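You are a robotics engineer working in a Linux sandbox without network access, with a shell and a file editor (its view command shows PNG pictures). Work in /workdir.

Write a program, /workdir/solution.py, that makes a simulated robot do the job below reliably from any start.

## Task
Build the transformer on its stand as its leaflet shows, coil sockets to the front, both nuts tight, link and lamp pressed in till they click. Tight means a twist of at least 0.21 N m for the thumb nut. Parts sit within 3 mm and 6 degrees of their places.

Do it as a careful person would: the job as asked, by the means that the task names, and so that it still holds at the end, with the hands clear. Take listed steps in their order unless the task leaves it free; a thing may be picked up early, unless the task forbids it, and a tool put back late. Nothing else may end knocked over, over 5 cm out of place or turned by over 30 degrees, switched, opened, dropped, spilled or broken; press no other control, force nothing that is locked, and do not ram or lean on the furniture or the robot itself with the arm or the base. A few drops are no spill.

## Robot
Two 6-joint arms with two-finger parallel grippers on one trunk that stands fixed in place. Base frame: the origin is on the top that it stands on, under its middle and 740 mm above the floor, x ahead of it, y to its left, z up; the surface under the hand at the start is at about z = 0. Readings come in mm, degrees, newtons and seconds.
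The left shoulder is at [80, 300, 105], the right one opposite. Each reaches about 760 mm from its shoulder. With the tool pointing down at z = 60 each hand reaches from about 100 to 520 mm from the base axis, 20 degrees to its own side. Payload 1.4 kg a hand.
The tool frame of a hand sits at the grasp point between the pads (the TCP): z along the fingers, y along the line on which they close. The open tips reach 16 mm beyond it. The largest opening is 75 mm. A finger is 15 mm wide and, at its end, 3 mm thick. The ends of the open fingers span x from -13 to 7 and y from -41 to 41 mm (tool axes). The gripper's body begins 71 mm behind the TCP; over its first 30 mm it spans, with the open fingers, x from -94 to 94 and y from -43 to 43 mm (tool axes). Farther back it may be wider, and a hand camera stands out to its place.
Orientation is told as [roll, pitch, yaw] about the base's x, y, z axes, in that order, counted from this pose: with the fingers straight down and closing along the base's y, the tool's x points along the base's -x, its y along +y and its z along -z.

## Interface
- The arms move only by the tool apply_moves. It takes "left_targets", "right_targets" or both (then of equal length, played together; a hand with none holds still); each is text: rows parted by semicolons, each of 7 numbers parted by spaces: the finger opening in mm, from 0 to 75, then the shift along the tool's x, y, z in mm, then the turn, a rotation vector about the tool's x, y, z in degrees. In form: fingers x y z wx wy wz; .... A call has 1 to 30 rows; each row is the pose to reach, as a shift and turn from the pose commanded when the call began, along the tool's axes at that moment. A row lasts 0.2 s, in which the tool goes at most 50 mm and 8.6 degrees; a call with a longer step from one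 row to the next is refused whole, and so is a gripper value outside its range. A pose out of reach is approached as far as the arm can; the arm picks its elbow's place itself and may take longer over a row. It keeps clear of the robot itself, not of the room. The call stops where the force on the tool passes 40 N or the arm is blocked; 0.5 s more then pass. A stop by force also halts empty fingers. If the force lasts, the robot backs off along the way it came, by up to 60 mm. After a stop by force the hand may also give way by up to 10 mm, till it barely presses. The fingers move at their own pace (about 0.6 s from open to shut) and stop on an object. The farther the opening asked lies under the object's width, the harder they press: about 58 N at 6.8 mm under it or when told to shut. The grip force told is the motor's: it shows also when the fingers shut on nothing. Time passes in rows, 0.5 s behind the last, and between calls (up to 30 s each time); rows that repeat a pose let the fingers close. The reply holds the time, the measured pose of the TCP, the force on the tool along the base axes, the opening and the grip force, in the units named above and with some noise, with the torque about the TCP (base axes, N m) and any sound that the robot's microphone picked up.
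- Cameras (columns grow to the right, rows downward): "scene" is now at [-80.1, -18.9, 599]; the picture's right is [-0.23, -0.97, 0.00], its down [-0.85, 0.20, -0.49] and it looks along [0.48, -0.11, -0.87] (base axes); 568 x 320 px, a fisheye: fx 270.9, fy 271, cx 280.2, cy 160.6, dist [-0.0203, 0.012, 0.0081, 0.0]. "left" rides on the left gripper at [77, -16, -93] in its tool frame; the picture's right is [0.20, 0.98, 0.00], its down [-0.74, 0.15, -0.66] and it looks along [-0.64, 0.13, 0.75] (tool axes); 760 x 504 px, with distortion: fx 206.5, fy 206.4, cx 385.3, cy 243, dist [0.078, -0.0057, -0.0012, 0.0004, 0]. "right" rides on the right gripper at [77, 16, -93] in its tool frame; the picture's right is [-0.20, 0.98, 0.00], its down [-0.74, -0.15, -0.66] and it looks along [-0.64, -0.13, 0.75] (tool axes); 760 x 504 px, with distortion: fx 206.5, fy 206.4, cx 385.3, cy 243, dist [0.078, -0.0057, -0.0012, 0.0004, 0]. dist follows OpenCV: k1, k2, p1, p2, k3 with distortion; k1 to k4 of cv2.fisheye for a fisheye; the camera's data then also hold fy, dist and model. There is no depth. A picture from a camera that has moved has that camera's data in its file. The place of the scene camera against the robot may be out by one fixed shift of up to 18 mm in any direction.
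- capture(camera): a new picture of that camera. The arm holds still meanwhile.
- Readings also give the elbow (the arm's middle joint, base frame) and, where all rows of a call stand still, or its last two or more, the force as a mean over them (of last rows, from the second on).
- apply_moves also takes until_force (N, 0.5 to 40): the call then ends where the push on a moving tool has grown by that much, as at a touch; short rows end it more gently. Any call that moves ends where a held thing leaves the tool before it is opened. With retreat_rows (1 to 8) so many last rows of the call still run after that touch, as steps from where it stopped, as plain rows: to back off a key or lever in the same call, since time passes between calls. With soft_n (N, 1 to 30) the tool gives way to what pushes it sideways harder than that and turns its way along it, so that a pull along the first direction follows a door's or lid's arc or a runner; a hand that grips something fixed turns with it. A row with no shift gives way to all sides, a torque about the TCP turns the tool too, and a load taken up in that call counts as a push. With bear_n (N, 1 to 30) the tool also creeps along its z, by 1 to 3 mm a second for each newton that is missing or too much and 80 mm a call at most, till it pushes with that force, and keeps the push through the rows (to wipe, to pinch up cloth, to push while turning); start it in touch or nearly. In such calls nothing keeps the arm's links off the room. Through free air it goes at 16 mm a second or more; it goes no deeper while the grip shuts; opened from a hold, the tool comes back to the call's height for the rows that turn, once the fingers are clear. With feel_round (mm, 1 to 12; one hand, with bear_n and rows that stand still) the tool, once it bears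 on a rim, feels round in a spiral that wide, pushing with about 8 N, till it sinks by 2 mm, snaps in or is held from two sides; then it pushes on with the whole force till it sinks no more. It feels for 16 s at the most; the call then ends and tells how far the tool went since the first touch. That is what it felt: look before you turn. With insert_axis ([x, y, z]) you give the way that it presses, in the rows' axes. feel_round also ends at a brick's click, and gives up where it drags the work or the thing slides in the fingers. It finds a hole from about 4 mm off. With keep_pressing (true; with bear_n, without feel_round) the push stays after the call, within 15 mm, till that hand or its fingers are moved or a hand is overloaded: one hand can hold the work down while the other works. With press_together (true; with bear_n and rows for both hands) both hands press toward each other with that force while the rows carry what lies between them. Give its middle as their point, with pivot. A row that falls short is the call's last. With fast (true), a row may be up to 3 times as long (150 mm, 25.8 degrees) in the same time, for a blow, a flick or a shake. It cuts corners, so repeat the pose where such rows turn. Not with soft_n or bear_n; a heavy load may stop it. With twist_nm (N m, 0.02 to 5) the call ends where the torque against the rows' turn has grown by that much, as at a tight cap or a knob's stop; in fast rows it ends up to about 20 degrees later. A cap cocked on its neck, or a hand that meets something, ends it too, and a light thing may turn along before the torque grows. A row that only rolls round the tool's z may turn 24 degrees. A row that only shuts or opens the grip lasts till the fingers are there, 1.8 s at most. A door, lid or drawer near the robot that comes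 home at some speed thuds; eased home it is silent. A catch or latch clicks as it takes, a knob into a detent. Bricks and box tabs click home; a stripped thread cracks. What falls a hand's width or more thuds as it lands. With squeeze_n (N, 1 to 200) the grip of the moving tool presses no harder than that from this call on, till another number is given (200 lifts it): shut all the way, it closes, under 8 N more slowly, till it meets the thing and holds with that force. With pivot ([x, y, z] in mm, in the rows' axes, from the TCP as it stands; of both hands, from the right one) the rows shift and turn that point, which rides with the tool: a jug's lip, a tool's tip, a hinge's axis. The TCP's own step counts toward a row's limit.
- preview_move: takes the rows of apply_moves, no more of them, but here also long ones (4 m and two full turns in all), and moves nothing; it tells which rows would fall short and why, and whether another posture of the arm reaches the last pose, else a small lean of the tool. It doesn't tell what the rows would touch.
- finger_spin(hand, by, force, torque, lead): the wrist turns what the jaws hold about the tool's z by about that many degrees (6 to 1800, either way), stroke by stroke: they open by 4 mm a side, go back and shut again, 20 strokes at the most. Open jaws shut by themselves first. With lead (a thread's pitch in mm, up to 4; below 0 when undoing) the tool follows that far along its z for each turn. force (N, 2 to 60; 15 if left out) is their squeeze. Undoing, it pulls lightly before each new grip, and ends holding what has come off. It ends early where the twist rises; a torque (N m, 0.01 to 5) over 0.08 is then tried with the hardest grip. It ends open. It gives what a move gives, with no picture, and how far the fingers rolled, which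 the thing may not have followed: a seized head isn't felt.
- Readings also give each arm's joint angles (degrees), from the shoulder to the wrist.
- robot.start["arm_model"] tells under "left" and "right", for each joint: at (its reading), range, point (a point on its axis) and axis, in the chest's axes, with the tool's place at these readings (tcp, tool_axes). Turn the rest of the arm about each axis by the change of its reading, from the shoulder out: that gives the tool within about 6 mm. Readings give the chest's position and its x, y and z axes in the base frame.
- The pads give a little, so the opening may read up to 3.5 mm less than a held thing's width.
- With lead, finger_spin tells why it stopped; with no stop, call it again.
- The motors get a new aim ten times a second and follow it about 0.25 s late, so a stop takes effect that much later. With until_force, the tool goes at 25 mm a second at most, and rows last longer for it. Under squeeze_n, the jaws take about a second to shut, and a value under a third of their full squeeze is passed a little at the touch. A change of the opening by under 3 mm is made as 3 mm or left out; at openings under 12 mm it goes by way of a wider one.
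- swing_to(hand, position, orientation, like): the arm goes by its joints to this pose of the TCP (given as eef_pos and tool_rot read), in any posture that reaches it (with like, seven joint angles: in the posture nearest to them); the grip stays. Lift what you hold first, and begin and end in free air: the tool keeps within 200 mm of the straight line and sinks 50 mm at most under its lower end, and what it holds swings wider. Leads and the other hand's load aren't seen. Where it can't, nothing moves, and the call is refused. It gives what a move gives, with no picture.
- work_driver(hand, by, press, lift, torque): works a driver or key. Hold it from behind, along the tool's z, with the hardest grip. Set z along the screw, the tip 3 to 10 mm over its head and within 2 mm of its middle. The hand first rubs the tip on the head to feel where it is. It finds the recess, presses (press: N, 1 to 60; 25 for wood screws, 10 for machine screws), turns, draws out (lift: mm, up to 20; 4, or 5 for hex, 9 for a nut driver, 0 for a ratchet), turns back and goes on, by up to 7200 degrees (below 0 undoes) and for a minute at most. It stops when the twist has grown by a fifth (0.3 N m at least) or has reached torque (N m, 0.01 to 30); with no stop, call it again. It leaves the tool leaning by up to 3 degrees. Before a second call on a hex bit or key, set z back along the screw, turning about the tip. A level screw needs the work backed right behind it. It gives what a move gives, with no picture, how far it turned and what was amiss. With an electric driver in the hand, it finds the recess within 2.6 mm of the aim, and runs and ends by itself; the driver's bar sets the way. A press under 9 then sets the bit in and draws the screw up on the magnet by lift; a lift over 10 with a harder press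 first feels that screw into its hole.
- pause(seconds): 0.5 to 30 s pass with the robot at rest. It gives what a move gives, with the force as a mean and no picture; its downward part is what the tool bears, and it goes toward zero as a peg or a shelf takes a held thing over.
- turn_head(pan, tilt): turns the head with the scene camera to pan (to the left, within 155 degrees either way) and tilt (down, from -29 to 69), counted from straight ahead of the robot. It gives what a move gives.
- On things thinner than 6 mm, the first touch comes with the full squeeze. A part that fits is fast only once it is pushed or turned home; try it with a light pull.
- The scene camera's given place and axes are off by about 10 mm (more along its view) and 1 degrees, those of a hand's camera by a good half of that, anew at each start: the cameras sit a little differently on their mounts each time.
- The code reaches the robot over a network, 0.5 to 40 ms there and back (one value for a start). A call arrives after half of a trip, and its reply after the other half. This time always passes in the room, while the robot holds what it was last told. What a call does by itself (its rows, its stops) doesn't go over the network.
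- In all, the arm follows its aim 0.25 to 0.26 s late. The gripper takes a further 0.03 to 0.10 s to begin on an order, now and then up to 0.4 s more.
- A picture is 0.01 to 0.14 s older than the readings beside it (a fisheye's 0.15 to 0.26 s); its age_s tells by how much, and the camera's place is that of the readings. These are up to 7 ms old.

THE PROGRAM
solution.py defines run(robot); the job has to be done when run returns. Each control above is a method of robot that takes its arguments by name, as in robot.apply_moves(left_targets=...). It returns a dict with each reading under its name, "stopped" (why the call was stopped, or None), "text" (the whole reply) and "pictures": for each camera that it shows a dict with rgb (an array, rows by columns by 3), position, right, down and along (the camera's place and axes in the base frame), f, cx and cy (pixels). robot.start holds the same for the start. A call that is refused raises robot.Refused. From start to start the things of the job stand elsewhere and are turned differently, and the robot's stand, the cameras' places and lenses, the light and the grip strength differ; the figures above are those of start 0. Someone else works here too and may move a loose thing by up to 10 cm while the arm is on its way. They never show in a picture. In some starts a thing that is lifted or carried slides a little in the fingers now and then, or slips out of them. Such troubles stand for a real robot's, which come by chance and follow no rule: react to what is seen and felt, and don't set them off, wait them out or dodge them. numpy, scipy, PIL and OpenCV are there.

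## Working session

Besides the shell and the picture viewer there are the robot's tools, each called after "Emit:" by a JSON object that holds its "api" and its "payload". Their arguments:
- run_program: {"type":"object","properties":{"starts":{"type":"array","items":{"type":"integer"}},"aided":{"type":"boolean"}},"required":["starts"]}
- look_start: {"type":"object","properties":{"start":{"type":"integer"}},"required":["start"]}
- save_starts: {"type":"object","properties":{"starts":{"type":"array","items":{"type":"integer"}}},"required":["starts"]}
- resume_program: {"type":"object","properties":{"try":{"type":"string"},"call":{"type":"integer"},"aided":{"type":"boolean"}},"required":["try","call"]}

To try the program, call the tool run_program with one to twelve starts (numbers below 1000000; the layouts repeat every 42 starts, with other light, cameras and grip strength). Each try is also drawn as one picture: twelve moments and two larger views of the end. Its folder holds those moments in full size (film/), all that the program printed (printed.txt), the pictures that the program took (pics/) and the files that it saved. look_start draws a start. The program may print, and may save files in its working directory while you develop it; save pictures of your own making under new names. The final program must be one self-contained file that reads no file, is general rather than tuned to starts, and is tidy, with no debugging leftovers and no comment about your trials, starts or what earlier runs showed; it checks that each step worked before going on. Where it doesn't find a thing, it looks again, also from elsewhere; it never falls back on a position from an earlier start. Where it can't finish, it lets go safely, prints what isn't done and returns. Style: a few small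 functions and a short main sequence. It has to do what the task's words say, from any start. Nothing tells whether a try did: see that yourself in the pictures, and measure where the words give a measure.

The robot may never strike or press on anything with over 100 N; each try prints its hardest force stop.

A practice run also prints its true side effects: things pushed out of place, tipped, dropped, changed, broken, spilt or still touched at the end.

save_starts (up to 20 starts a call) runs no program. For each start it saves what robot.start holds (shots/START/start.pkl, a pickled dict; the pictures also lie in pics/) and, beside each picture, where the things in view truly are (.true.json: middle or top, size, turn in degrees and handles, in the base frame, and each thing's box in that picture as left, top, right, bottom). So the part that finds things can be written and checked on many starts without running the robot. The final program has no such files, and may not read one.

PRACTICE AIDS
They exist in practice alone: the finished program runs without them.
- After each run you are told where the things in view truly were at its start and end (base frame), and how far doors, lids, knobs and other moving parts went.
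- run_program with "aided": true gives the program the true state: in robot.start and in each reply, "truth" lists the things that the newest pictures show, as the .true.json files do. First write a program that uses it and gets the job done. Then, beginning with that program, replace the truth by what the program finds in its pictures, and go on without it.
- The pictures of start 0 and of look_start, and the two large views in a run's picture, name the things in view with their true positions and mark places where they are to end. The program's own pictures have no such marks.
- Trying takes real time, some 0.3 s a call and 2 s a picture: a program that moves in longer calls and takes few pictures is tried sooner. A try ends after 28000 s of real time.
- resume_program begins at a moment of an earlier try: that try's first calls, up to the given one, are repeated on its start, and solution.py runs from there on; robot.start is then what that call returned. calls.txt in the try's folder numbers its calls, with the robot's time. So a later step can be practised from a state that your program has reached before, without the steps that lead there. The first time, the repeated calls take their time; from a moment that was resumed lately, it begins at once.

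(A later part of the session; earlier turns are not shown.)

```bash
cd /workdir; cat src/d_find.py src/e_terrain.py
```

```text
# ---------------------------------------------------------------- finding things by colour and outline

# Mean and spread of brightness, red against green and blue against green: logarithms, relative to the bench top.
COLOURS = {"bench": (-.08, -.003, .012, .2, .024, .04), "side bench": (0, -.11, .21, .2, .022, .03), "sheen": (-.35, -.09, .19, .3, .03, .05),
           "iron": (-.95, -.035, .06, .27, .05, .08), "green": (-.7, -.22, .11, .25, .04, .05),
           "steel": (.05, -.06, .14, .35, .025, .035), "white": (.2, -.065, .145, .3, .026, .036),
           "red": (-.9, 1.05, 0, .3, .25, .17), "blue": (-.75, -.42, .72, .3, .15, .18),
           "copper": (-1.05, .65, -.55, .25, .13, .2), "brass": (-.55, .15, -.62, .28, .05, .16),
           "yellow": (-.35, .17, -1.25, .25, .05, .3), "beech": (-.22, .155, -.18, .25, .04, .06)}
UPRIGHT, UPSIDE_DOWN = [shift()], [turn(Y, 180)]
ON_FACE, ON_END = [turn(Y, 90), turn(Y, -90)], [turn(X, 90), turn(X, -90)]
SURE = .35


def bench_colour(view):
    """The colour of the bench top, the commonest brownish one in front of the robot."""
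    grid = np.mgrid[120:480:6, -300:300:6, :1].reshape(3, -1).T
    uv, seen = view.shows(apply(inv(view.pose), grid))
    r, g, b = view.colours(uv[seen]).T
    brown = (r > 1.25 * b) & (r > 1.03 * g) & (r < 1.35 * g)
    return np.median([r[brown], g[brown], b[brown]], 1)


def colour_misfits(view, uv):
    rgb = view.colours(uv)
    logs, glare = np.log((rgb + 8) / (view.table + 8)), ((rgb.min(-1, keepdims=True) - 145) / 70).clip(0, 1)
    features = np.stack([logs.mean(-1), logs[..., 0] - logs[..., 1], logs[..., 2] - logs[..., 1]], -1)
    features = np.float32(features + glare * (COLOURS["white"][:3] - features))
    misfit = {name: 3 * np.log1p((((features - np.float32(c[:3])) / np.float32(c[3:])) ** 2).sum(-1) / 3) for name, c in COLOURS.items()}
    misfit["iron"] = np.minimum(misfit["iron"], misfit.pop("sheen") + 1)
    return {name: values + 99 * (name in view.ruled_out) for name, values in misfit.items()}


def colour_scores(view, uv, colours):
    """From -1 to 1: how much the pixels look like each of the colours."""
    misfit = colour_misfits(view, uv)
    ground, best = np.minimum(misfit["bench"], misfit["side bench"]), np.min(list(misfit.values()), 0)
    return np.stack([0 * best if c is MIRROR else np.minimum((ground - misfit[c]) / 1.5, 1.5 - (misfit[c] - best) / 2).clip(-1, 1)
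                     for c in colours], -1)


def likeness(views, shape, T, others):
    """How well the colours in the pictures agree with a shape at pose T, and the share of it in sight. Lit faces count most."""
    painted = [(shape.colours.index(c), skin) for (c, _), skin in zip(shape.solids, shape.skins) if c is not MIRROR]
    points = np.vstack([skin + .8 * unit(skin.mean(0) - skin) for _, skin in painted])
    colour = np.concatenate([[c] * len(skin) for c, skin in painted])
    weights = np.where(shape.depth(points + 2 * T[Z, :3]) > 0, 1, .3)
    sums, counts, total = np.zeros(len(shape.colours)), np.zeros(len(shape.colours)), 1e-9
    for view in views:
        M = inv(view.pose) @ T
        eye = inv(M)[:3, 3]
        k = np.flatnonzero(~shape.hides(eye, points + 2 * unit(eye - points)))
        uv, seen = view.shows(apply(M, points[k]))
        seen[seen] = ~view.hidden(apply(M, points[k[seen]]), others)
        total, k = total + weights[k].sum(), k[seen]
        if len(k):
            np.add.at(sums, colour[k], weights[k] * colour_scores(view, uv[seen], shape.colours)[np.arange(len(k)), colour[k]])
            np.add.at(counts, colour[k], weights[k])
    worst = (sums / (counts + 1e-9))[counts > 3].min(initial=1)
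    return sums.sum() / (counts.sum() + 1e-9) * np.clip(worst + 1.2, .2, 1), counts.sum() / total


def standing_out(views, shape, T, others):
    """The share of the top round a resting shape that differs from it in colour."""
    corners = apply(T, shape.corners)
    outline = cv2.convexHull(np.float32(corners[:, None, :2] + ring(0, 0, 9, 0)[:, :2]).reshape(-1, 2))[:, 0]
    around = np.vstack([np.linspace(a, b, int(norm(b - a) / 4) + 1) for a, b in zip(outline, np.roll(outline, 1, 0))])
    alike = [[False]]
    for view in views:
        local = apply(inv(view.pose), np.c_[around, np.full(len(around), corners[:, Z].min())])
        uv, seen = view.shows(local)
        alike.append(colour_scores(view, uv[seen & ~view.hidden(local, others + [(shape, T)])], shape.colours[:1])[:, 0] > .5)
    return 1 - np.concatenate(alike).mean()


def rating(views, shape, fit, others):
    agreement, in_sight = likeness(views, shape, fit.pose, others)
    return fit.share * agreement * min(1, in_sight / .4) * standing_out(views, shape, fit.pose, others) ** 2


class Chart:
    """A level grid over the bench on which pictures and shapes are projected."""

    def __init__(self, centre, half, step, height):
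        n = np.int32(np.broadcast_to(half, 2) / step)
        self.origin, self.step, self.height = centre[:2] - n * step, step, height
        self.points = np.moveaxis(np.mgrid[:2 * n[0] + 1, :2 * n[1] + 1, :1][..., 0], 0, -1) * step + np.r_[self.origin, height]

    def draw(self, image, eye, corners, value):
        sight = corners - eye
        cast = eye + sight * ((eye[Z] - self.height) / np.maximum(-sight[:, Z], 5))[:, None]
        cv2.fillConvexPoly(image, cv2.convexHull(np.int32((cast[:, 1::-1] - self.origin[::-1]) / self.step * 8)), value, shift=3)

    def covered(self, view, things):
        mask = np.zeros(self.points.shape[:2], np.uint8)
        for shape, T in things:
            for _, corners in shape.solids:
                self.draw(mask, view.pose[:3, 3], apply(T, corners), 1)
        return cv2.dilate(mask, np.ones((3, 3))) > 0

    def scores(self, view, colours, others):
        """Colour scores, zero where the view is blocked or known things account for it."""
        uv, seen = view.shows(apply(inv(view.pose), self.points))
        scores = colour_scores(view, uv, colours) * seen[..., None]
        for shape, T in others:
            mask = self.covered(view, [(shape, T)])
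            if mask.any():
                theirs = colour_scores(view, uv[mask], shape.colours).max(-1, keepdims=True)
                scores[mask] = (scores[mask] - theirs.clip(0)).clip(0) * (theirs < 0)
                seen &= ~mask | (scores.max(-1) > 0)
        return scores.astype(np.float32), seen

    def stencil(self, eye, shape, T):
        """One layer for each of the shape's colours, with a negative border."""
        labels = np.zeros(self.points.shape[:2], np.uint8)
        for colour, corners in sorted(shape.solids, key=lambda s: -norm(apply(T, s[1]).mean(0) - eye)):
            self.draw(labels, eye, apply(T, corners), shape.colours.index(colour) + 1)
        layers = np.float32(labels[..., None] == np.arange(1, len(shape.colours) + 1))
        return np.dstack([layers, -np.float32((cv2.dilate(labels, np.ones((5, 5))) > 0) & (labels == 0))])


def resting(shape, rest, floor=0.):
    """The shape in that attitude, centred over the origin and standing on the floor."""
    corners = apply(rest, shape.corners)
    return shift(*-(corners.min(0) + corners.max(0))[:2] / 2, floor - corners[:, Z].min()) @ rest


def blobs(views, shape, rest, others, centre, half, level):
    """The likeliest places of a shape, by its colours as seen from straight above."""
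    step = max(2.5, shape.reach / 20)
    chart = Chart(centre, half, step, apply(rest, shape.solids[0][1])[:, Z].max())
    total, weight = 0, 1e-7
    for view in views:
        scores, seen = chart.scores(view, shape.colours, others)
        near = (seen * view.pose[Z, 3] / norm(chart.points - view.pose[:3, 3], axis=-1) ** 3)[..., None]
        total, weight = total + near * scores, weight + near
    small = Chart(np.zeros(2), shape.reach + 3 * step, step, chart.height)
    stencils = [small.stencil(np.array([0, 0, 1e5]), shape, turn(Z, yaw) @ rest) for yaw in range(0, 360, 10)]
    n = len(small.points) // 2
    scores = np.pad(with_border(total / weight * level[cells_of(chart.points)][..., None]), ((n, n), (n, n), (0, 0)))
    heat = np.max([cv2.matchTemplate(scores, s, cv2.TM_CCORR) / s.clip(0).sum() for s in stencils], 0)
    peaks = np.argwhere((heat >= cv2.dilate(heat, np.ones((n | 1, n | 1)))) & (heat > max(.03, .3 * heat.max())))
    return [chart.points[i, j] for i, j in sorted(peaks, key=lambda p: -heat[tuple(p)])[:8]]


def with_border(scores):
    """Adds the layer that meets a stencil's border."""
    return np.float32(np.dstack([scores, scores[..., 0].clip(0)]))


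def best_views(views, point, others, count=3):
    around = point + box(pm(15), pm(15), (0, 10))

    def worth(view):
        local = apply(inv(view.pose), around)
        return (view.shows(local)[1] & ~view.hidden(local, others)).mean() * view.pose[Z, 3] / norm(local[0]) ** 2
    return [view for view in sorted(views, key=worth, reverse=True)[:count] if worth(view) > 0]


def match(views, shape, rest, others, spot, yaws):
    """The best poses of a resting shape near a spot, by the colours under its stencil."""
    step, slack = max(1.5, shape.reach / 30), 12
    half = 1.5 * shape.reach + 5 * step
    inner, outer = Chart(spot, half, step, spot[Z]), Chart(spot, half + slack * step, step, spot[Z])
    poses = shift(*spot[:2]) @ turn(Z, yaws) @ rest
    total = 0
    for view in views:
        scores = with_border(outer.scores(view, shape.colours, others)[0])
        total += np.array([cv2.matchTemplate(scores, inner.stencil(view.pose[:3, 3], shape, T), cv2.TM_CCORR) for T in poses])
    best, found = total.max((1, 2)), []
    for k in np.argsort(-best):
        if best[k] > max(0, .75 * best.max()) and all(abs((yaws[k] - yaws[j] + 180) % 360 - 180) > 40 for j, _ in found):
            cell = np.array(np.unravel_index(total[k].argmax(), total[k].shape))
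            found.append((k, shift(*outer.origin - inner.origin + cell * step) @ poses[k]))
    return [T for _, T in found[:4]]


def level_spread(T, slide, spin, rise=1., lean=.7):
    """Covariance, in its own frame, of a thing that may slide and spin on a level top."""
    R = np.kron(np.eye(2), T[:3, :3])
    return R.T @ spread(slide, slide, rise, lean, lean, spin) @ R


def ruling_out(view, colour):
    view = copy(view)
    view.ruled_out = [colour]
    return view


def search(views, shape, rests, others, centre, half, ground, yaws=np.arange(0, 360, 6), rise=1., lean=.7):
    """(rating, pose) of the best match of a shape in the area, where the ground has the height that its rest asks for."""
    best, readings = (0., None), [views]
    if shape.colours[0] in ("iron", "steel", "white"):
        readings.append([ruling_out(view, "side bench") for view in views])
    for views, rest in product(readings, rests):
        level = abs(ground.ravel() - apply(rest, shape.corners)[:, Z].min()) < 7
        for spot in blobs(views, shape, rest, others, centre, half, level):
            near = best_views(views, spot, others)
            for guess in match(near, shape, rest, others, spot, yaws) if near else []:
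                fit = Fit(near, [(shape, EYE)], guess, guess, level_spread(guess, 8, 10, rise, lean), others, (8, 5, 3, 2, 2))
                if level[cells_of(apply(fit.pose, np.vstack(shape.skins)))].mean() > .7:
                    best = max(best, (rating(near, shape, fit, others), fit.pose), key=lambda b: b[0])
            if best[0] > SURE:
                return best
    return best


def onto_green(view, stand, covariance):
    """The camera pose, within the given doubt, that lays the stand's plate best on the green in the picture."""
    pixels = np.moveaxis(np.indices(view.open.shape)[::-1], 0, -1)
    green = colour_scores(view, pixels, ["green"] * 3) * view.open[..., None]
    grid = np.mgrid[-84:85:7, -119:120:7, :1].reshape(3, -1).T + [0, 0, PLATE_TOP]
    depth = STAND.depth(grid - [0, 0, 1])
    points, sign = apply(stand, grid[abs(depth - 6) > 6]), np.where(depth < 0, 1, -1)[abs(depth - 6) > 6]
    mean, doubt = np.zeros(6), 2 * covariance
    for _ in range(10):
        tries = RNG.multivariate_normal(mean, doubt, 400)
        uv, seen = view.project(apply(inv(view.pose @ twist(tries)), points))
        score = (sample(np.float32(green), uv)[..., 0] * seen) @ sign - (tries @ inv(covariance) * tries).sum(1)
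        best = tries[np.argsort(-score)[:40]]
        mean, doubt = best.mean(0), .8 * np.cov(best.T) + .2 * doubt
    return view.pose @ twist(mean)


# ---------------------------------------------------------------- obstacles

MAP_ORIGIN, MAP_SIZE = np.array([-250, -900]), (1050, 1800)


def cells_of(points):
    i, j = (np.int32(points[..., k] - MAP_ORIGIN[k] + .5).clip(0, MAP_SIZE[k] - 1) for k in (X, Y))
    return i * MAP_SIZE[Y] + j


def disc(width):
    return cv2.getStructuringElement(cv2.MORPH_ELLIPSE, (int(width) | 1,) * 2)


def raised(ground, solids):
    """A copy of a height map with convex solids standing on it."""
    top = ground.copy()
    for corners in sorted(solids, key=lambda c: c[:, Z].max()):
        outline = cv2.convexHull(np.int32((corners[:, 1::-1] - MAP_ORIGIN[::-1]) * 8))
        cv2.fillConvexPoly(top, outline, float(corners[:, Z].max()), shift=3)
    return np.maximum(top, ground)


def robot_ground(bases):
    """Heights of the feet of the robot's arms and mast, given where each arm's base frame truly lies."""
    solids = [apply(base, corners + SHOULDER[side] * [1, 1, 0]) for side, base in bases.items()
              for corners in (box(pm(33), pm(97), (0, 8)), rod(0, 0, (44, 0), (44, 50)))]
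    return raised(np.zeros(MAP_SIZE, np.float32), solids + [apply(bases["right"], rod(25, 0, (50, 0), (50, 50)))])


def clutter(views, things):
    """Maps of the places where the pictures show something unknown, and of those where they show the bare bench."""
    chart = Chart(MAP_ORIGIN + np.array(MAP_SIZE) / 2, np.array(MAP_SIZE) / 2, 2.5, 1)
    bare, seen = 0, 0
    for view in views:
        uv, shown = view.shows(apply(inv(view.pose), chart.points))
        shown &= ~chart.covered(view, things) & (norm(chart.points - view.pose[:3, 3], axis=-1) < 3 * view.pose[Z, 3])
        bench = np.zeros(shown.shape, np.uint8)
        bench[shown] = colour_scores(view, uv[shown], ["iron", "white", "green", "red", "blue", "beech"]).max(-1) < 0
        bare, seen = bare + np.int32(cv2.morphologyEx(bench, cv2.MORPH_OPEN, disc(3))), seen + shown
    return [cv2.resize(np.uint8(m), MAP_SIZE[::-1], interpolation=cv2.INTER_NEAREST) for m in ((seen > 0) & (bare <= seen / 4), bare > seen / 2)]


def boards(cluttered, bare, stand):
    """Heights of the big things. Whatever isn't bare bench behind the stand is taken for a board that leans back."""
    behind = np.arange(MAP_SIZE[X])[:, None] + MAP_ORIGIN[X] - stand[X, 3]
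    solid = cv2.morphologyEx(cluttered | ((bare == 0) & (behind > 195)), cv2.MORPH_CLOSE, disc(7))
    flat = cv2.morphologyEx(solid * (behind <= 150), cv2.MORPH_OPEN, np.ones((80, 80)))
    leaning = cv2.morphologyEx(solid * (behind > 150), cv2.MORPH_OPEN, np.ones((41, 61)))
    return np.float32(flat * 40 + (np.cumsum(leaning, 0) * 2.8).clip(0, 280))


class Terrain:
    """Height maps of the obstacles, grown by a few margins, each with a penalty for breaking it."""
    MARGINS = (1.5, .8, 1000), (4, 1.2, 30), (9, 6, 8), (18, 15, 2)

    def __init__(self, ground, things, litter):
        self.top = raised(ground, [apply(T, corners) for shape, T in things for _, corners in shape.solids])
        self.layers = [(np.float32(litter).ravel() * 16, 20)]
        for wide, high, cost in self.MARGINS:
            grown = cv2.dilate(self.top, disc(2 * wide))
            self.layers.append(((grown + np.where(grown > 2, high, 1)).ravel(), cost))

    def penalty(self, points):
        """For each set of points, the sum of the penalties that it earns."""
        cells = cells_of(points)
        return sum(cost * (points[..., Z] < heights[cells]).any(-1) for heights, cost in self.layers)
```

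```bash
cd /workdir; cat src/f_arm.py src/g_things.py
```

```text
# ---------------------------------------------------------------- an arm and its camera

class Calibration:
    """Where the hand truly is for given joint readings, learned from pictures of the stand.

    Its numbers: the base's displacement (6), joint offsets (6), the camera's displacement on its mount (6), sag (6).
    """
    MEAN = np.r_[np.zeros(18), 0, .05, .05, .5, .5, 0]
    SIGMA = np.r_[20, 20, 5, .8, .8, 1.5, .6, .6, .6, 2.5, 2.5, 2.5, 5.5, 5.5, 5.5, .5, .5, .5, .001, .05, .1, .25, .25, .001]
    NOISE = spread(.3, .3, .3, .08, .08, .08)

    def __init__(self, side, mount):
        self.side, self.given_mount, self.sightings = side, mount, []
        self.numbers, self.covariance = self.MEAN, spread(*self.SIGMA)

    def base(self, numbers):
        return pose(SHOULDER[self.side]) @ twist(numbers[:6]) @ pose(-SHOULDER[self.side])

    def bend(self, q, numbers):
        return numbers[6:12] + numbers[18:] * own_weight(self.side, q)

    def mount(self):
        return self.given_mount @ twist(self.numbers[12:18])

    def tool(self, q, numbers=None):
        numbers = self.numbers if numbers is None else numbers
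        return self.base(numbers) @ forward(self.side, q + self.bend(q, numbers))

    def camera(self, q, numbers=None):
        numbers = self.numbers if numbers is None else numbers
        return self.tool(q, numbers) @ self.given_mount @ twist(numbers[12:18])

    def joints(self, T):
        q = backward(self.side, inv(self.base(self.numbers)) @ T)
        return q - self.bend(q - self.bend(q, self.numbers), self.numbers)

    def doubt(self, q):
        """Covariance of the camera's pose."""
        back = inv(self.camera(q))
        J = np.stack([untwist(back @ self.camera(q, self.numbers + step)) / .01 for step in .01 * np.eye(24)], -1)
        return J @ self.covariance @ np.swapaxes(J, -1, -2) + self.NOISE

    def learn(self, q, camera, information):
        weight = np.linalg.cholesky(inv(inv(information + 1e-4 * np.eye(6)) + self.NOISE)).T
        self.sightings.append((q, inv(camera), weight))
        qs, backs, weights = (np.array(column) for column in zip(*self.sightings))

        def misses(numbers):
            miss = (weights @ untwist(backs @ self.camera(qs, numbers))[..., None]).ravel()
            return np.r_[miss / (1 + (miss / 3) ** 2) ** .25, (numbers - self.MEAN) / self.SIGMA]
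        solved = least_squares(misses, self.numbers, x_scale=self.SIGMA, max_nfev=12)
        self.numbers, self.covariance = solved.x, inv(solved.jac.T @ solved.jac)


FRICTION_LAG = np.array([.2, .4, .33, .25, .28, .27])
GEAR_PLAY = np.array([.14, 0, 0, 0, 0, 0])
SOFTNESS = np.array([.68, .68, .68, 5.7, 5.7, 5.7])
OPEN = 75.
PALM_SHAPE = Shape([("iron", box((-100, 12), pm(62), (-100, -60)))])


class Arm:
    """Moves by joint angles. The joints trail their command, so it leads them by their friction, their load and a learned sag."""

    def __init__(self, robot, side):
        self.robot, self.side = robot, side
        self.q, self.way, self.sag, self.fix = np.zeros(6), np.zeros(6), np.zeros(6), EYE
        self.opening, self.held, self.grip, self.grip_doubt, self.plan = OPEN, None, None, None, None
        self.load, self.lever, self.clicked, self.troubles = np.zeros(3), np.zeros(3), False, []
        self.read(robot.start)
        self.aim, self.command = self.q, forward(side, self.q)
        self.model = Calibration(side, inv(self.command) @ given_pose(robot.start["pictures"][side]))

    def read(self, reply):
        rotation = Rotation.from_euler("xyz", reply[self.side + "_tool_rot"], degrees=True).as_matrix()
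        self.measured = pose(reply[self.side + "_eef_pos"], rotation) @ DOWN
        motors = backward(self.side, self.measured)
        self.q = np.where(abs(motors - self.q) > 1, motors - GEAR_PLAY * self.way, self.q.clip(motors - GEAR_PLAY, motors + GEAR_PLAY))
        self.width, self.reply = reply[self.side + "_width"], reply
        self.clicked = self.clicked or "snap" in reply.get("text", "").partition("heard")[2]
        note("text", reply.get("text", ""))

    def tool(self):
        return self.fix @ self.model.tool(self.q)

    def joints(self, T):
        return self.model.joints(inv(self.fix) @ T)

    def lead(self, q):
        return self.sag + (FRICTION_LAG + GEAR_PLAY) * self.way + self.give(q, self.load, self.lever)

    def give(self, q, force, point=np.zeros(3)):
        """How far the command must lie beyond the joints for the hand to exert a force at that point of the tool."""
        return SOFTNESS * joint_torques(self.side, q, [(5, apply(TOOL, point[None])[0], force)])

    def send(self, aims, **options):
        """Command these poses of the motors' tool frame, with more between them where a step is too long for a row."""
        rows = []
        for a, b in zip([self.command, *aims], aims):
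            far, turned = apart(a, b)
            rows += list(a @ twist(np.linspace(0, untwist(inv(a) @ b), int(max(far / 48, turned / 8.4)) + 2)[1:]))
        for part in np.array_split(rows, -(-len(rows) // 30)):
            text = ";".join(" ".join(f"{v:.3f}" for v in (self.opening, *row)) for row in untwist(inv(self.command) @ part))
            self.read(self.robot.apply_moves(**{self.side + "_targets": text}, **options))
            self.command, stopped = self.measured if self.reply["stopped"] else part[-1], self.reply["stopped"]
            if not stopped and "as far as the arm can" in self.reply["text"]:
                self.start_over("out of reach")
            if stopped:
                raise Failed(f"the {self.side} arm was stopped: {stopped}")

    def start_over(self, trouble):
        """Give the robot a new command where the hand is, since it is not known how much of the last one it took."""
        for height in (0, 10, 25, 50):
            with suppress(self.robot.Refused):
                goal = above(self.measured, height)
                self.read(self.robot.swing_to(hand=self.side, position=goal[:3, 3].tolist(), orientation=list(self.reply[self.side + "_tool_rot"])))
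                self.command = self.measured if self.reply["stopped"] else goal
                break
        raise Failed(f"the {self.side} arm's move is {trouble}")

    def go(self, path, free=True, fade=False, **options):
        """Run through joint angles, a row each. In free air, what is left of the error is learned."""
        moving = np.ptp(np.vstack([self.aim, path]), axis=0) > .04
        rows = []
        for q in path:
            self.way, self.aim = moving * np.where(abs(q - self.aim) > .004, np.sign(q - self.aim), self.way), q
            self.sag = self.sag * (1 - .1 * fade)
            rows.append(q + self.lead(q))
        self.send(forward(self.side, np.array(rows)), **options)
        note("move", self, path[-1], rows[-1], options)
        if free and abs(self.aim - self.q).max() > 4:
            self.start_over("blocked")
        if free:
            self.sag, self.aim = self.sag + .8 * (self.aim - self.q), self.q

    def fingers(self, opening, squeeze=200):
        self.opening = opening
        self.send(self.command[None], squeeze_n=squeeze)
        note("move", self, self.aim, self.aim, {})

    def bear(self, load):
        """Change, by and by, the force that the hand is to exert."""
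        self.load = load
        before, after = backward(self.side, self.command), self.aim + self.lead(self.aim)
        self.send(forward(self.side, np.linspace(before, after, int(abs(after - before).max() / 2) + 2)[1:]))

    def relax(self):
        """Stop pushing, turning and carrying."""
        self.aim, self.way = self.q, np.zeros(6)
        self.bear(np.zeros(3))

    def line(self, goal, step=6.):
        """Rows along the straight way to a tool pose."""
        start = self.fix @ self.model.tool(self.aim)
        far, turned = apart(start, goal)
        shares = np.linspace(0, 1, int(max(far / step, turned / 4)) + 2)[1:]
        return self.joints(start @ twist(np.outer(shares, untwist(inv(start) @ goal))))

    def settle(self, goal, play=1., points=np.array([[0, 0, 10.]])):
        """Steer onto a tool pose until these points of the tool's frame are within play of their places."""
        for k in range(10):
            self.go(self.line(goal))
            miss = apply(self.tool(), points) - apply(goal, points)
            if norm(miss * [1, 1, .5], axis=1).max() < play * (1 + k / 10):
                break
            if k and norm(miss, axis=1).max() > 6:
                raise Failed(f"something is in the {self.side} hand's way")
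        note("settle", k, miss.ravel())

    def rise(self, height):
        """Go straight up, as far as the joints let it."""
        path = self.line(above(self.tool(), height), 8)
        path = path[np.cumprod(joint_room(self.side, path) > min(1.5, joint_room(self.side, self.aim) - .1)) > 0]
        if len(path):
            self.go(path)

    def holds(self):
        return -4.5 < self.width - self.plan.hold.width < 3

    def paced(self, corners, speed=30.):
        """Rows along straight lines in joint space, which start and end gently."""
        fine = np.vstack([np.linspace(a, b, 20, endpoint=False) for a, b in zip([self.aim] + list(corners), corners)] + [corners[-1]])
        tools = forward(self.side, fine)
        far, turned = apart(tools[:-1], tools[1:])
        length = np.r_[0, np.cumsum(np.maximum(far / speed, np.maximum(turned, abs(np.diff(fine, axis=0)).max(1)) / 6) + 1e-9)]
        n = int(length[-1]) + 3
        steps = np.minimum(np.minimum(np.arange(1, n + 1), np.arange(n, 0, -1)), 2.5)
        at = np.cumsum(steps) / steps.sum() * length[-1]
        return np.stack([np.interp(at, length, column) for column in fine.T], 1)

    def camera(self):
        return self.tool() @ self.model.mount()

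    def capture(self):
        view = View(self.robot.capture(camera=self.side)["pictures"][self.side], self.camera(), self.riders())
        view.joints = self.q
        return view

    def locate(self, view, fixed, others, doubt, rounds):
        """Tell from the fixed things in a picture where the camera was. Returns whether that worked."""
        fit = align(view, [(shape, inv(view.pose) @ T) for shape, T in fixed], view.pose, doubt, others, rounds)
        view.fit = fit
        if fit.share < (.54 if rounds == 3 else .42) or fit.support < 60 * rounds:
            return False
        view.pose = view.pose @ inv(fit.pose) @ view.pose
        if not self.held:
            self.model.learn(view.joints, view.pose, fit.information / 2)
        self.fix = view.pose @ inv(self.model.camera(view.joints))
        return True

    def calibrate(self, views, stand):
        """Go over the first pictures again, now that all of them tell roughly where each was taken."""
        for _ in range(2):
            for view in views:
                view.pose = self.model.camera(view.joints)
            self.model.sightings = []
            views = [view for view in views if self.locate(view, [(STAND, stand)], [], spread(5, 5, 5, 1, 1, 1), 2)]
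        for view in views:
            view.pose = self.model.camera(view.joints)
        self.fix = EYE
        return views

    def riders(self):
        hand = inv(self.model.mount())
        return [(FINGER_SHAPE, hand @ np.diag([1, s, 1, 1]) @ shift(y=self.width / 2)) for s in pm(1)] + [(PALM_SHAPE, hand)]

    def see_grip(self, view, others):
        """Measure how the held thing lies in the fingers, where it may have slid down. Returns whether it was made out."""
        tool, group = view.pose @ inv(self.model.mount()), [(self.held.shape, inv(self.grip))]
        sliding = np.outer(*[np.r_[tool[Z, :3] * [1, 0, 1], 0, 0, 0]] * 2)
        doubt = self.grip_doubt + spread(.15, .1, .15, .1, .3, .1) + sliding / 2
        fit = align(view, group, tool, doubt, others)
        if fit.share < .5:
            wide = doubt + spread(2.5, .5, 2.5, 1.5, 4, 1) + 25 * sliding
            slid = align(view, group, tool, wide, others, 3)
            fit, doubt = (slid, wide) if slid.share > fit.share + .08 else (fit, doubt)
        before = self.grip
        if fit.share > .3:
            self.grip, self.grip_doubt = self.grip @ inv(fit.pose) @ tool, inv(inv(doubt) + fit.information / 10)
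        note("grip", round(fit.share, 2), untwist(inv(self.grip) @ before))
        view.add_rider(self.held.shape, inv(view.pose) @ tool @ inv(self.grip))
        return fit.share > .3

    def body(self):
        points = hand_points(self.width if self.held else self.opening)
        return np.vstack([points, apply(inv(self.grip), np.vstack(self.held.shape.skins))]) if self.held else points

    def route(self, goal, terrain):
        """The corners of a clear way to the goal: straight if it can be, else over raised postures."""
        body, routes, best = self.body()[::2], [[goal]], (np.inf, None)
        for tries in (60, 200, 400):
            for _ in range(tries):
                rise = RNG.uniform(0, 90, 2) * RNG.integers(2, size=2)
                ends = self.model.joints(above(self.model.tool(np.array([self.aim, goal])), rise))
                lift = RNG.normal([0, -1, 0, 0, 0, 0], [.2, .3, .5, .5, .1, .1], (2, 6)) * RNG.uniform(0, 35, (2, 1))
                high = np.clip(np.linspace(*ends, 101)[[RNG.integers(30), -1 - RNG.integers(30)]] + lift, *LIMITS + [[6], [-6]])
                if joint_room(self.side, ends).min() > 1.5:
                    routes.append([ends[0], *high, ends[1], goal])
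            for length, corners in sorted(((abs(np.diff([self.aim] + r, axis=0)).max(1).sum(), r) for r in routes), key=lambda r: r[0]):
                if length / 8 < best[0]:
                    q = self.paced(corners, 9.)
                    points, room = with_wrist(body, self.model.tool(q), q), joint_room(self.side, q)
                    penalty = terrain.penalty(points) + 3 * (points[..., Z].min(1) < 50) + 5 * (room < 5) + 1000 * (room < 1)
                    penalty[np.cumprod(penalty >= 1000) > 0] = 100
                    best = min(best, (length / 8 + penalty.sum() + 1e4 * (penalty.max() >= 1000), corners), key=lambda b: b[0])
            if best[0] < 1e4:
                return best[1]
        raise Failed(f"the {self.side} arm has no clear way")

    def travel(self, goal, terrain):
        corners = self.route(goal, terrain)
        self.go(np.vstack([self.paced(corners), goal]), fade=True)
        self.fix = EYE


# ---------------------------------------------------------------- the things of the job

PAD = np.array([(x, 0, z) for x in np.arange(-19.5, 7) for z in np.arange(-19.5, 16) if x > .9 * z - 20])


class Hold:
    """Grips (tool poses on a shape) for pinches given as (centre, closing axis); the slighter a grip, the more it costs."""

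    def __init__(self, shape, rests, width, pinches, clearance=10, cost=0):
        self.width, self.opening, self.hand = width, width + clearance, hand_points(width + clearance)
        across = {X: turn(Z, 90), Y: EYE, Z: turn(X, 90)}
        ways = turn(Y, np.arange(0, 360, 7.5))[:, None, None] @ turn(Z, [[0], [180]]) @ shift(z=-np.array([0, 4, 8, 10.5, 12.5, 14.5, 17]))
        grips = np.vstack([shift(*centre) @ across[axis] @ ways.reshape(-1, 4, 4) for centre, axis in pinches])
        near = hand_points(width + 4)[::2]
        grips = grips[[shape.depth(apply(T, near)).min() > .9 for T in grips]]
        touch = np.array([shape.depth(apply(T, PAD + [0, width / 2 - .8, 0])) < 0 for T in grips])
        centres = touch @ PAD / (touch.sum(1, keepdims=True) + 1e-9)
        firm = (touch * norm(PAD - centres[:, None], axis=-1)).sum(1) ** (1 / 3)
        lever = abs(apply(grips, centres[:, None])[:, 0] - shape.middle)[:, Y] * abs(grips[:, X, Y])
        clear = np.any([apply(rest @ grips, near[::2])[..., Z].min(1) > .8 for rest in rests], 0)
        keep = clear & (firm > .42 * firm.max())
        self.grips, self.costs = grips[keep], (cost + 25 * (1 - firm / firm.max()) + (lever / 8) ** 2)[keep]


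class Thing:
    """A part goes to its place on its mate; it comes down over the last entry mm and must fit at span mm to either side.

    It stands proud by so many mm till it is screwed or pressed home. Its rests are the attitudes in which it can be found,
    the usual one first. It looks the same after each of its turns.
    """

    def __init__(self, name, shape, rests=UPRIGHT, mate=None, place=EYE, entry=0., span=0., holds=(), turns=(0, 180), mass=0., proud=0.):
        self.name, self.shape, self.mate, self.place, self.entry, self.span, self.proud = name, shape, mate, place, entry, span, proud
        self.rests, self.turns = [above(resting(shape, rest), rest[Z, 3]) for rest in rests], turn(Z, turns)
        self.weight = np.array([0, 0, 9.81 * mass])
        self.holds = [Hold(shape, [rest @ T for rest in self.rests for T in self.turns[:2]], *hold) for hold in holds]
        self.pose, self.last_seen, self.seated = None, None, False

    def lose(self, near):
        self.pose, self.last_seen, self.seated = None, near, False

    def target(self):
        return (self.mate.pose if self.mate.seated else self.mate.target()) @ self.place


def parts_list(stand):
    """The parts in the order of the leaflet."""
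    core = Thing("core", CORE, UPRIGHT + ON_FACE[:1], stand, shift(z=15.5), 5.5, 30, [(20, [((0, LEG_Y, 60), Y), ((0, 0, 10), X)])], mass=.55)
    red, blue = (Thing(colour + " coil", coil_shape(colour), UPRIGHT + ON_END + ON_FACE[:1] + UPSIDE_DOWN, core, shift(0, y, 20), 50, 14, [(48, [((0, 0, 42), X), ((0, 0, 42), Y)])], [0], .22)
                 for colour, y in (("red", LEG_Y), ("blue", -LEG_Y)))
    yoke = Thing("yoke", YOKE, UPRIGHT, stand, shift(z=85.5), 0, 20, [(20, [((0, 0, 10), X)])], mass=.27)
    bar = Thing("clamp bar", BAR, UPRIGHT, stand, shift(z=105.5), 28.5, POST_Y, [(24, [((0, y, 6), X) for y in (0, 30, 55)])], mass=.13)
    nuts = [Thing(side + " nut", NUT, UPRIGHT, stand, shift(0, y, 117.5), 16.5, 0, [(30, [((0, 0, 7.5), Y)])], range(0, 360, 15), .05, 8)
            for side, y in (("left", POST_Y), ("right", -POST_Y))]
    link = Thing("link", LINK, ON_FACE[:1] + [shift(z=5.5)], red, shift(SOCKET_X, 0, SOCKET_TOP - 15), 15, 9.5,
                 [(30, [((0, 0, 26), Y)]), (30, [((0, 0, 26), Y)], 6, 15), (21, [((5, y, 25.5), Z) for y in (-10, -4, -2, 0, 2, 4, 10)], 8, 15)], proud=4)
    lamp = Thing("lamp", LAMP, ON_FACE[:1], blue, shift(SOCKET_X, 0, SOCKET_TOP - 13.2), 13.2, 9.5,
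                 [(30, [((0, 0, 22.5), Y)]), (30, [((0, 0, 22.5), Y)], 6, 15), (18.3, [((6, y, 22.35), Z) for y in (-13, -10, 10, 13)], 8, 15)], proud=4)
    return [core, red, blue, yoke, bar, *nuts, link, lamp]
```

```bash
cd /workdir; cat src/h_cell.py src/i_plan.py
```

```text
# ---------------------------------------------------------------- the bench and what is known about it

class Cell:
    """What is known about the bench, and the arms that work on it."""

    def __init__(self, robot):
        self.robot, self.stand, self.holder = robot, Thing("stand", STAND), Thing("holder", HOLDER)
        self.parts = parts_list(self.stand)
        self.things = [self.stand, self.holder] + self.parts
        self.arms = {side: Arm(robot, side) for side in ("right", "left")}
        self.ground, self.bench = robot_ground(dict.fromkeys(self.arms, EYE)), {}
        self.litter = self.bare = np.zeros(MAP_SIZE, np.uint8)

    def find_stand(self):
        picture = self.robot.start["pictures"]["scene"]
        for pan in (-15, -45, 20, None):
            view = View(picture, given_pose(picture))
            view.table = bench_colour(view)
            rating, T = search([view], STAND, UPRIGHT, [], np.array([330, 0]), (200, 500), self.ground, np.arange(-45, 46, 5), 8)
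            if rating > .2:
                self.stand.pose, self.stand.seated = shift(*T[:2, 3]) @ turn(Z, untwist(T)[5]), True
                self.ground = np.maximum(self.ground, boards(self.litter, self.bare, T))
                return
            if pan is not None:
                self.robot.turn_head(pan=pan, tilt=58)
                picture = self.robot.capture(camera="scene")["pictures"]["scene"]
        raise Failed("the stand is nowhere in sight")

    def known(self, *left_out, seated=(True, False)):
        return [(t.shape, t.pose) for t in self.things if t.pose is not None and t not in left_out and t.seated in seated]

    def terrain(self, *left_out, floor=0, turn_of=None):
        """The obstacles as they are, or as they will be when a certain part has its turn."""
        due = [t for t in self.parts[:self.parts.index(turn_of)] if not t.seated] if turn_of else []
        return Terrain(np.maximum(self.ground, floor), self.known(*left_out, *due) + [(t.shape, t.target()) for t in due], self.litter)

    def look(self, arm, rounds=1):
        """A picture from the hand, which also tells where the hand is and how it holds what it holds."""
        view = arm.capture()
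        view.table = self.bench[arm.side] = self.bench[arm.side] if arm.side in self.bench else bench_colour(view)
        view.grip_seen = arm.held and arm.see_grip(view, self.known())
        doubt = arm.model.doubt(arm.q) * (6 if arm.held else 2 * rounds)
        if len(arm.model.sightings) < 2:
            view.pose, doubt = onto_green(view, self.stand.pose, doubt / 3), doubt / 12
        view.located = arm.locate(view, self.known(seated=[True]), self.known(seated=[False]), doubt, rounds)
        if not view.located:
            view.pose = arm.camera()
        note("look", arm, view)
        return view

    def track(self, view, thing, slide, least=.35, discoloured=.52):
        """Measure anew where a thing is that is known to within so many mm and degrees. Returns whether it was there.

        The least share of its outline that must show is higher where the colours do not agree.
        """
        others, shape = self.known(thing), thing.shape
        fit = align(view, [(shape, EYE)], thing.pose, level_spread(thing.pose, slide, slide, slide / 3, 25 / shape.reach), others)
        alike = likeness([view], shape, fit.pose, others)[0]
        note("track", thing.name, round(fit.share, 2), round(fit.support), round(alike, 2), untwist(inv(thing.pose) @ fit.pose))
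        if fit.share > (least if alike > .1 else discoloured):
            thing.pose = fit.pose
        return thing.pose is fit.pose

    def check(self, arm, thing, slide, **shares):
        """Look at a thing that should be near the hand, and give it up as lost if it isn't."""
        if not self.track(self.look(arm), thing, slide, **shares):
            thing.lose(thing.pose)
            raise Failed(f"the {thing.name} is not where it was")

    def viewpoints(self, arm, target, terrain, lowest=150):
        """Many raised postures that face the target, with their cameras' poses."""
        bearing = np.degrees(np.arctan2(*(target - SHOULDER[arm.side])[1::-1]))
        q = RNG.uniform([bearing - 50, -45, 35, -40, -30, -105], [bearing + 50, 45, 130, 10, 30, 105], (6000, 6))
        q[:, 3] += 180 - q[:, 1] - q[:, 2]
        tools = arm.model.tool(q)
        keep = np.flatnonzero((joint_room(arm.side, q) > 6) & (abs(tools[:, Z, 3] - lowest - 55) < 55) & (tools[:, X, 3] > 110))[:500]
        keep = keep[terrain.penalty(with_wrist(hand_points(OPEN)[::4], above(tools[keep], -15), q[keep])) == 0]
        return q[keep], tools[keep] @ arm.model.mount()

    def sight(self, arm, cameras, points, near=300):
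        """How well each camera pose would show each point, from 0 to 1."""
        local = apply(inv(cameras), points)
        shown = View(self.robot.start["pictures"][arm.side], EYE, arm.riders()).shows(local)[1]
        return shown * np.minimum(1, near ** 2 * cameras[:, None, Z, 3] / norm(local, axis=-1) ** 3)

    def area(self):
        return self.stand.pose[:3, 3] - [30, 0, 0], (290, 340)

    def survey(self, arm, count):
        """Look at the stand and the bench round it from postures that also teach the most about the arm."""
        terrain = self.terrain(floor=90)
        q, cameras = self.viewpoints(arm, self.stand.pose[:3, 3], terrain)
        cells = Chart(*self.area(), 30, 0).points.reshape(-1, 3)
        stand, bench = (self.sight(arm, cameras, points) for points in (apply(self.stand.pose, STAND.corners), cells))
        stand = stand.mean(1) ** .5 * (stand > 0).mean(1) ** 3
        unseen, views = np.ones(len(cells)), []
        while len(views) < count + 6 and sum(view.located for view in views) < count:
            lesson = np.linalg.slogdet(arm.model.doubt(q) / Calibration.NOISE.diagonal())[1] if views else 30
            gain = (lesson + 4) * stand + 50 * (bench * unseen).mean(1) * bool(views) - abs(q - arm.q).max(1) / 60
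            best = gain.argmax()
            self.move(arm, q[best], terrain)
            views.append(self.look(arm, 3))
            unseen, stand[best] = unseen * (1 - .8 * bench[best]), 0
        views = arm.calibrate(views, self.stand.pose)
        if len(views) < 4:
            arm.model = Calibration(arm.side, arm.model.given_mount)
            raise Failed(f"the {arm.side} hand's camera does not find the stand")
        return views

    def peek(self, points, weights=1.):
        """A picture from the posture, of either arm, that shows the weighted points best."""
        terrain, options, weights = self.terrain(floor=75), [], weights * np.ones(len(points))
        for arm in self.arms.values():
            q, cameras = self.viewpoints(arm, weights @ points / weights.sum(), terrain, 110)
            gain = self.sight(arm, cameras, points, 150) @ weights * RNG.uniform(.6, 1, len(q))
            options += [(gain.max(), arm, q[gain.argmax()])] if len(q) else []
        _, arm, q = max(options, key=lambda option: option[0])
        self.move(arm, q, terrain)
        return self.look(arm)

    def find(self, thing, rests, views, centre, half, tries=8):
        """Search the pictures for a thing, and take more of them while it isn't clearly seen. Returns whether it was found."""
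        cells, examined = Chart(centre, half, 25, 0).points.reshape(-1, 3), []
        cells = cells[(self.ground.ravel()[cells_of(cells)] == 0) & (cells[:, X] > 30)]
        ground = raised(self.ground, [apply(self.stand.pose, STAND.solids[0][1])])
        for _ in range(tries):
            rating, T = search(views, thing.shape, rests, self.known(), centre, half, ground) if views else (0, None)
            looks = 0 if T is None else sum(norm(T[:3, 3] - place) < 30 for place in examined)
            note("find", thing.name, round(rating, 2), None if T is None else T[:3, 3], looks)
            if rating > SURE - .08 * min(looks, 2):
                thing.pose = T
                return True
            if rating > .1 and looks < 2:
                examined.append(T[:3, 3])
                views.append(self.peek(apply(T, thing.shape.corners)))
            else:
                unseen = np.prod([1 - .8 * view.clearness(cells, self.known()) for view in views] + [np.ones(len(cells))], 0)
                views.append(self.peek(cells, unseen ** 2))
        return False

    def find_again(self, thing):
        """Look where the thing was last, and at its place in case it fell in; then round about, then everywhere."""
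        last, views = thing.last_seen, []
        if norm((last - self.stand.pose)[:2, 3]) < 110:
            views.append(self.peek(apply(thing.target(), thing.shape.corners)))
            thing.pose = above(thing.target(), thing.proud)
            if self.track(views[0], thing, 4, .45, .6):
                return
        thing.pose, rests = None, thing.rests + [above(rest, PLATE_TOP) for rest in thing.rests]
        if not any(self.find(thing, rests, views, *area) for area in ((last[:3, 3], 140, 4), self.area())):
            raise Failed(f"the {thing.name} is nowhere in sight")

    def map_ground(self, views):
        bases = {"left": EYE, "right": EYE, **{side: arm.model.base(arm.model.numbers) for side, arm in self.arms.items()}}
        cluttered, self.bare = clutter(views, self.known())
        self.ground = np.maximum(robot_ground(bases), boards(cluttered, self.bare, self.stand.pose))
        self.litter = cv2.dilate(cv2.morphologyEx(cluttered, cv2.MORPH_OPEN, disc(8)), disc(6))

    def park(self, arm, terrain):
        goal = PARKED * MIRRORED[arm.side]
        if abs(arm.q - goal).max() > 5:
            arm.travel(goal, terrain)

    def move(self, arm, q, terrain):
        for other in self.arms.values():
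            if other is not arm:
                self.park(other, terrain)
        arm.travel(q, terrain)

    def travel(self, arm, tool):
        self.move(arm, arm.model.joints(tool), self.terrain())


# ---------------------------------------------------------------- choosing a hand and a grip

LIFT, STANDOFF, STROKE, EASY = 45., 12., 80., 60.
LEANS = shift(z=10) @ turn(X, [0, -10, 10]) @ shift(z=-10)
Plan = namedtuple("Plan", "cost arm hold grip lean pose direct")


def push(tools, force):
    """A downward force that leans a little the way the fingers point, which spares the soft wrist."""
    return force * (tools[..., :3, Z] * [.25, .25, 0] - EYE[Z, :3])


def effort(arm, hand, stages, grips, terrain, force=0.):
    """Cost of following a thing through each series of poses (rows) in each grip (columns), for the given points of the hand.

    At the first pose of a series the hand pushes down with that force; the last pose is in free air.
    """
    tools = stages[:, None] @ grips[:, None]
    cost, ok = np.full(tools.shape[:2], np.inf), tools[:, :, 0, Z, Z] < -.15
    tools = tools[ok]
    q = arm.model.joints(tools)
    pushing = [q[:, :1] + arm.give(q[:, :1], push(tools[:, :1], force))] if force else []
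    room, stretch = joint_room(arm.side, np.concatenate([q] + pushing, 1)).min(-1), np.exp((40 - q[:, 0, 2]) / 10)
    own = 10 * (1 + tools[:, 0, Z, Z]) + 25 * np.exp(-room.clip(0) / 8) + stretch * (10 + 40 * (tools[:, 0, Z, 3] > 60))
    own += sum(30 * np.exp(-(abs(q - trouble).max(-1).min(-1) / 12) ** 2) for trouble in arm.troubles)
    own[room < 2] = np.inf
    for k in np.array_split(np.flatnonzero(room >= 2), 1 + len(q) // 100):
        own[k] += terrain.penalty(with_wrist(hand, tools[k, :-1], q[k, :-1])).max(-1, initial=0)
    cost[ok] = np.where(own < 1000, own, np.inf)
    return cost


def lifted(poses):
    return np.stack([poses, above(poses, 25), above(poses, LIFT)], 1)


def arrival(arm, thing, hold, grips, terrain, slack=0.):
    """Cost of putting a thing in its place, for each of its turns (rows) in each grip (columns)."""
    target = above(thing.target(), slack)
    stages = [above(target, thing.proud)]
    if thing.shape is NUT:
        stages = [above(target, height) @ turn(Z, angle) for height in (0, thing.proud) for angle in (0, -STROKE / 2, -STROKE)]
    return effort(arm, hold.hand, np.array(stages + [above(target, thing.entry + STANDOFF)]) @ thing.turns[:, None], grips, terrain)


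def free_spots(cell, thing, count=200):
    """Poses in which the thing could be put down on a bare part of the bench."""
    n, rests = 20 * count, thing.rests[:1] if abs(thing.last_seen[Z, :3] @ thing.rests[0][Z, :3]) > .9 > -thing.last_seen[Z, Z] else thing.rests
    places = RNG.uniform((140, -420), (450, 200), (n, 2))
    spots = shift(*places.T) @ turn(Z, RNG.uniform(0, 360, n)) @ RNG.choice(rests, n) @ RNG.choice(thing.turns, n)
    points = apply(above(spots, 1.1), np.vstack(thing.shape.skins)[::3])
    bare = cell.bare.ravel()[cells_of(points)].mean(1) > .9
    return spots[bare & (cell.terrain(thing).penalty(points) == 0) & (points[..., Z].min(1) < 5)][:count]


def via(arm, hold, spots, costs, terrain):
    """For each spot, the cost and number of the best grip there, given the grips' costs elsewhere."""
    good = np.argsort(costs)[:40]
    total = effort(arm, hold.hand, lifted(spots), hold.grips[good], terrain) + costs[good]
    return total.min(1), good[total.argmin(1)]


def onward(cell, thing, spots):
    """For each spot, what it will cost to take the thing from there to its place."""
    terrain, hold = cell.terrain(thing, turn_of=thing), thing.holds[0]
    return np.min([via(arm, hold, spots, arrival(arm, thing, hold, hold.grips, terrain).min(0) + hold.costs, terrain)[0]
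                   for arm in cell.arms.values()], 0)


def plan(cell, thing, terrain, direct=True):
    """The best way to pick a thing up, for its place or else for a spot from which it can be taken there by a new grip."""
    plans, picks, poses, thing.last_seen = [], [], thing.pose @ thing.turns, thing.pose
    for arm, hold in product(cell.arms.values(), thing.holds):
        cost = np.vstack([effort(arm, hold.hand, lifted(poses), hold.grips @ lean, terrain) + hold.costs + 20 * (k > 0) for k, lean in enumerate(LEANS)])
        picks.append((arm, hold, cost.min(0), *np.divmod(cost.argmin(0), len(poses))))
    for arm, hold, cost, lean, first in picks if direct else []:
        put = arrival(arm, thing, hold, hold.grips, terrain)
        k = (cost + put.min(0)).argmin()
        last = thing.turns[put[:, k].argmin()]
        plans.append(Plan(cost[k] + put[:, k].min(), arm, hold, last @ hold.grips[k], LEANS[lean[k]], poses[first[k]] @ inv(last), True))
    if not any(p.cost < EASY for p in plans):
        spots = free_spots(cell, thing)
        rest = np.minimum(onward(cell, thing, spots), 500)
        for arm, hold, cost, lean, first in picks:
            cost, grips = via(arm, hold, spots, cost, terrain)
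            best = (cost + rest).argmin()
            k = grips[best]
            plans.append(Plan(cost[best] + rest[best], arm, hold, hold.grips[k], LEANS[lean[k]], poses[first[k]], False))
    best = min(plans, key=lambda p: p.cost)
    note("plan", thing.name, best.cost.round(), best.arm.side, thing.holds.index(best.hold), best.grip[:3, 1:].T.ravel(), untwist(best.lean)[3], best.direct)
    return best
```

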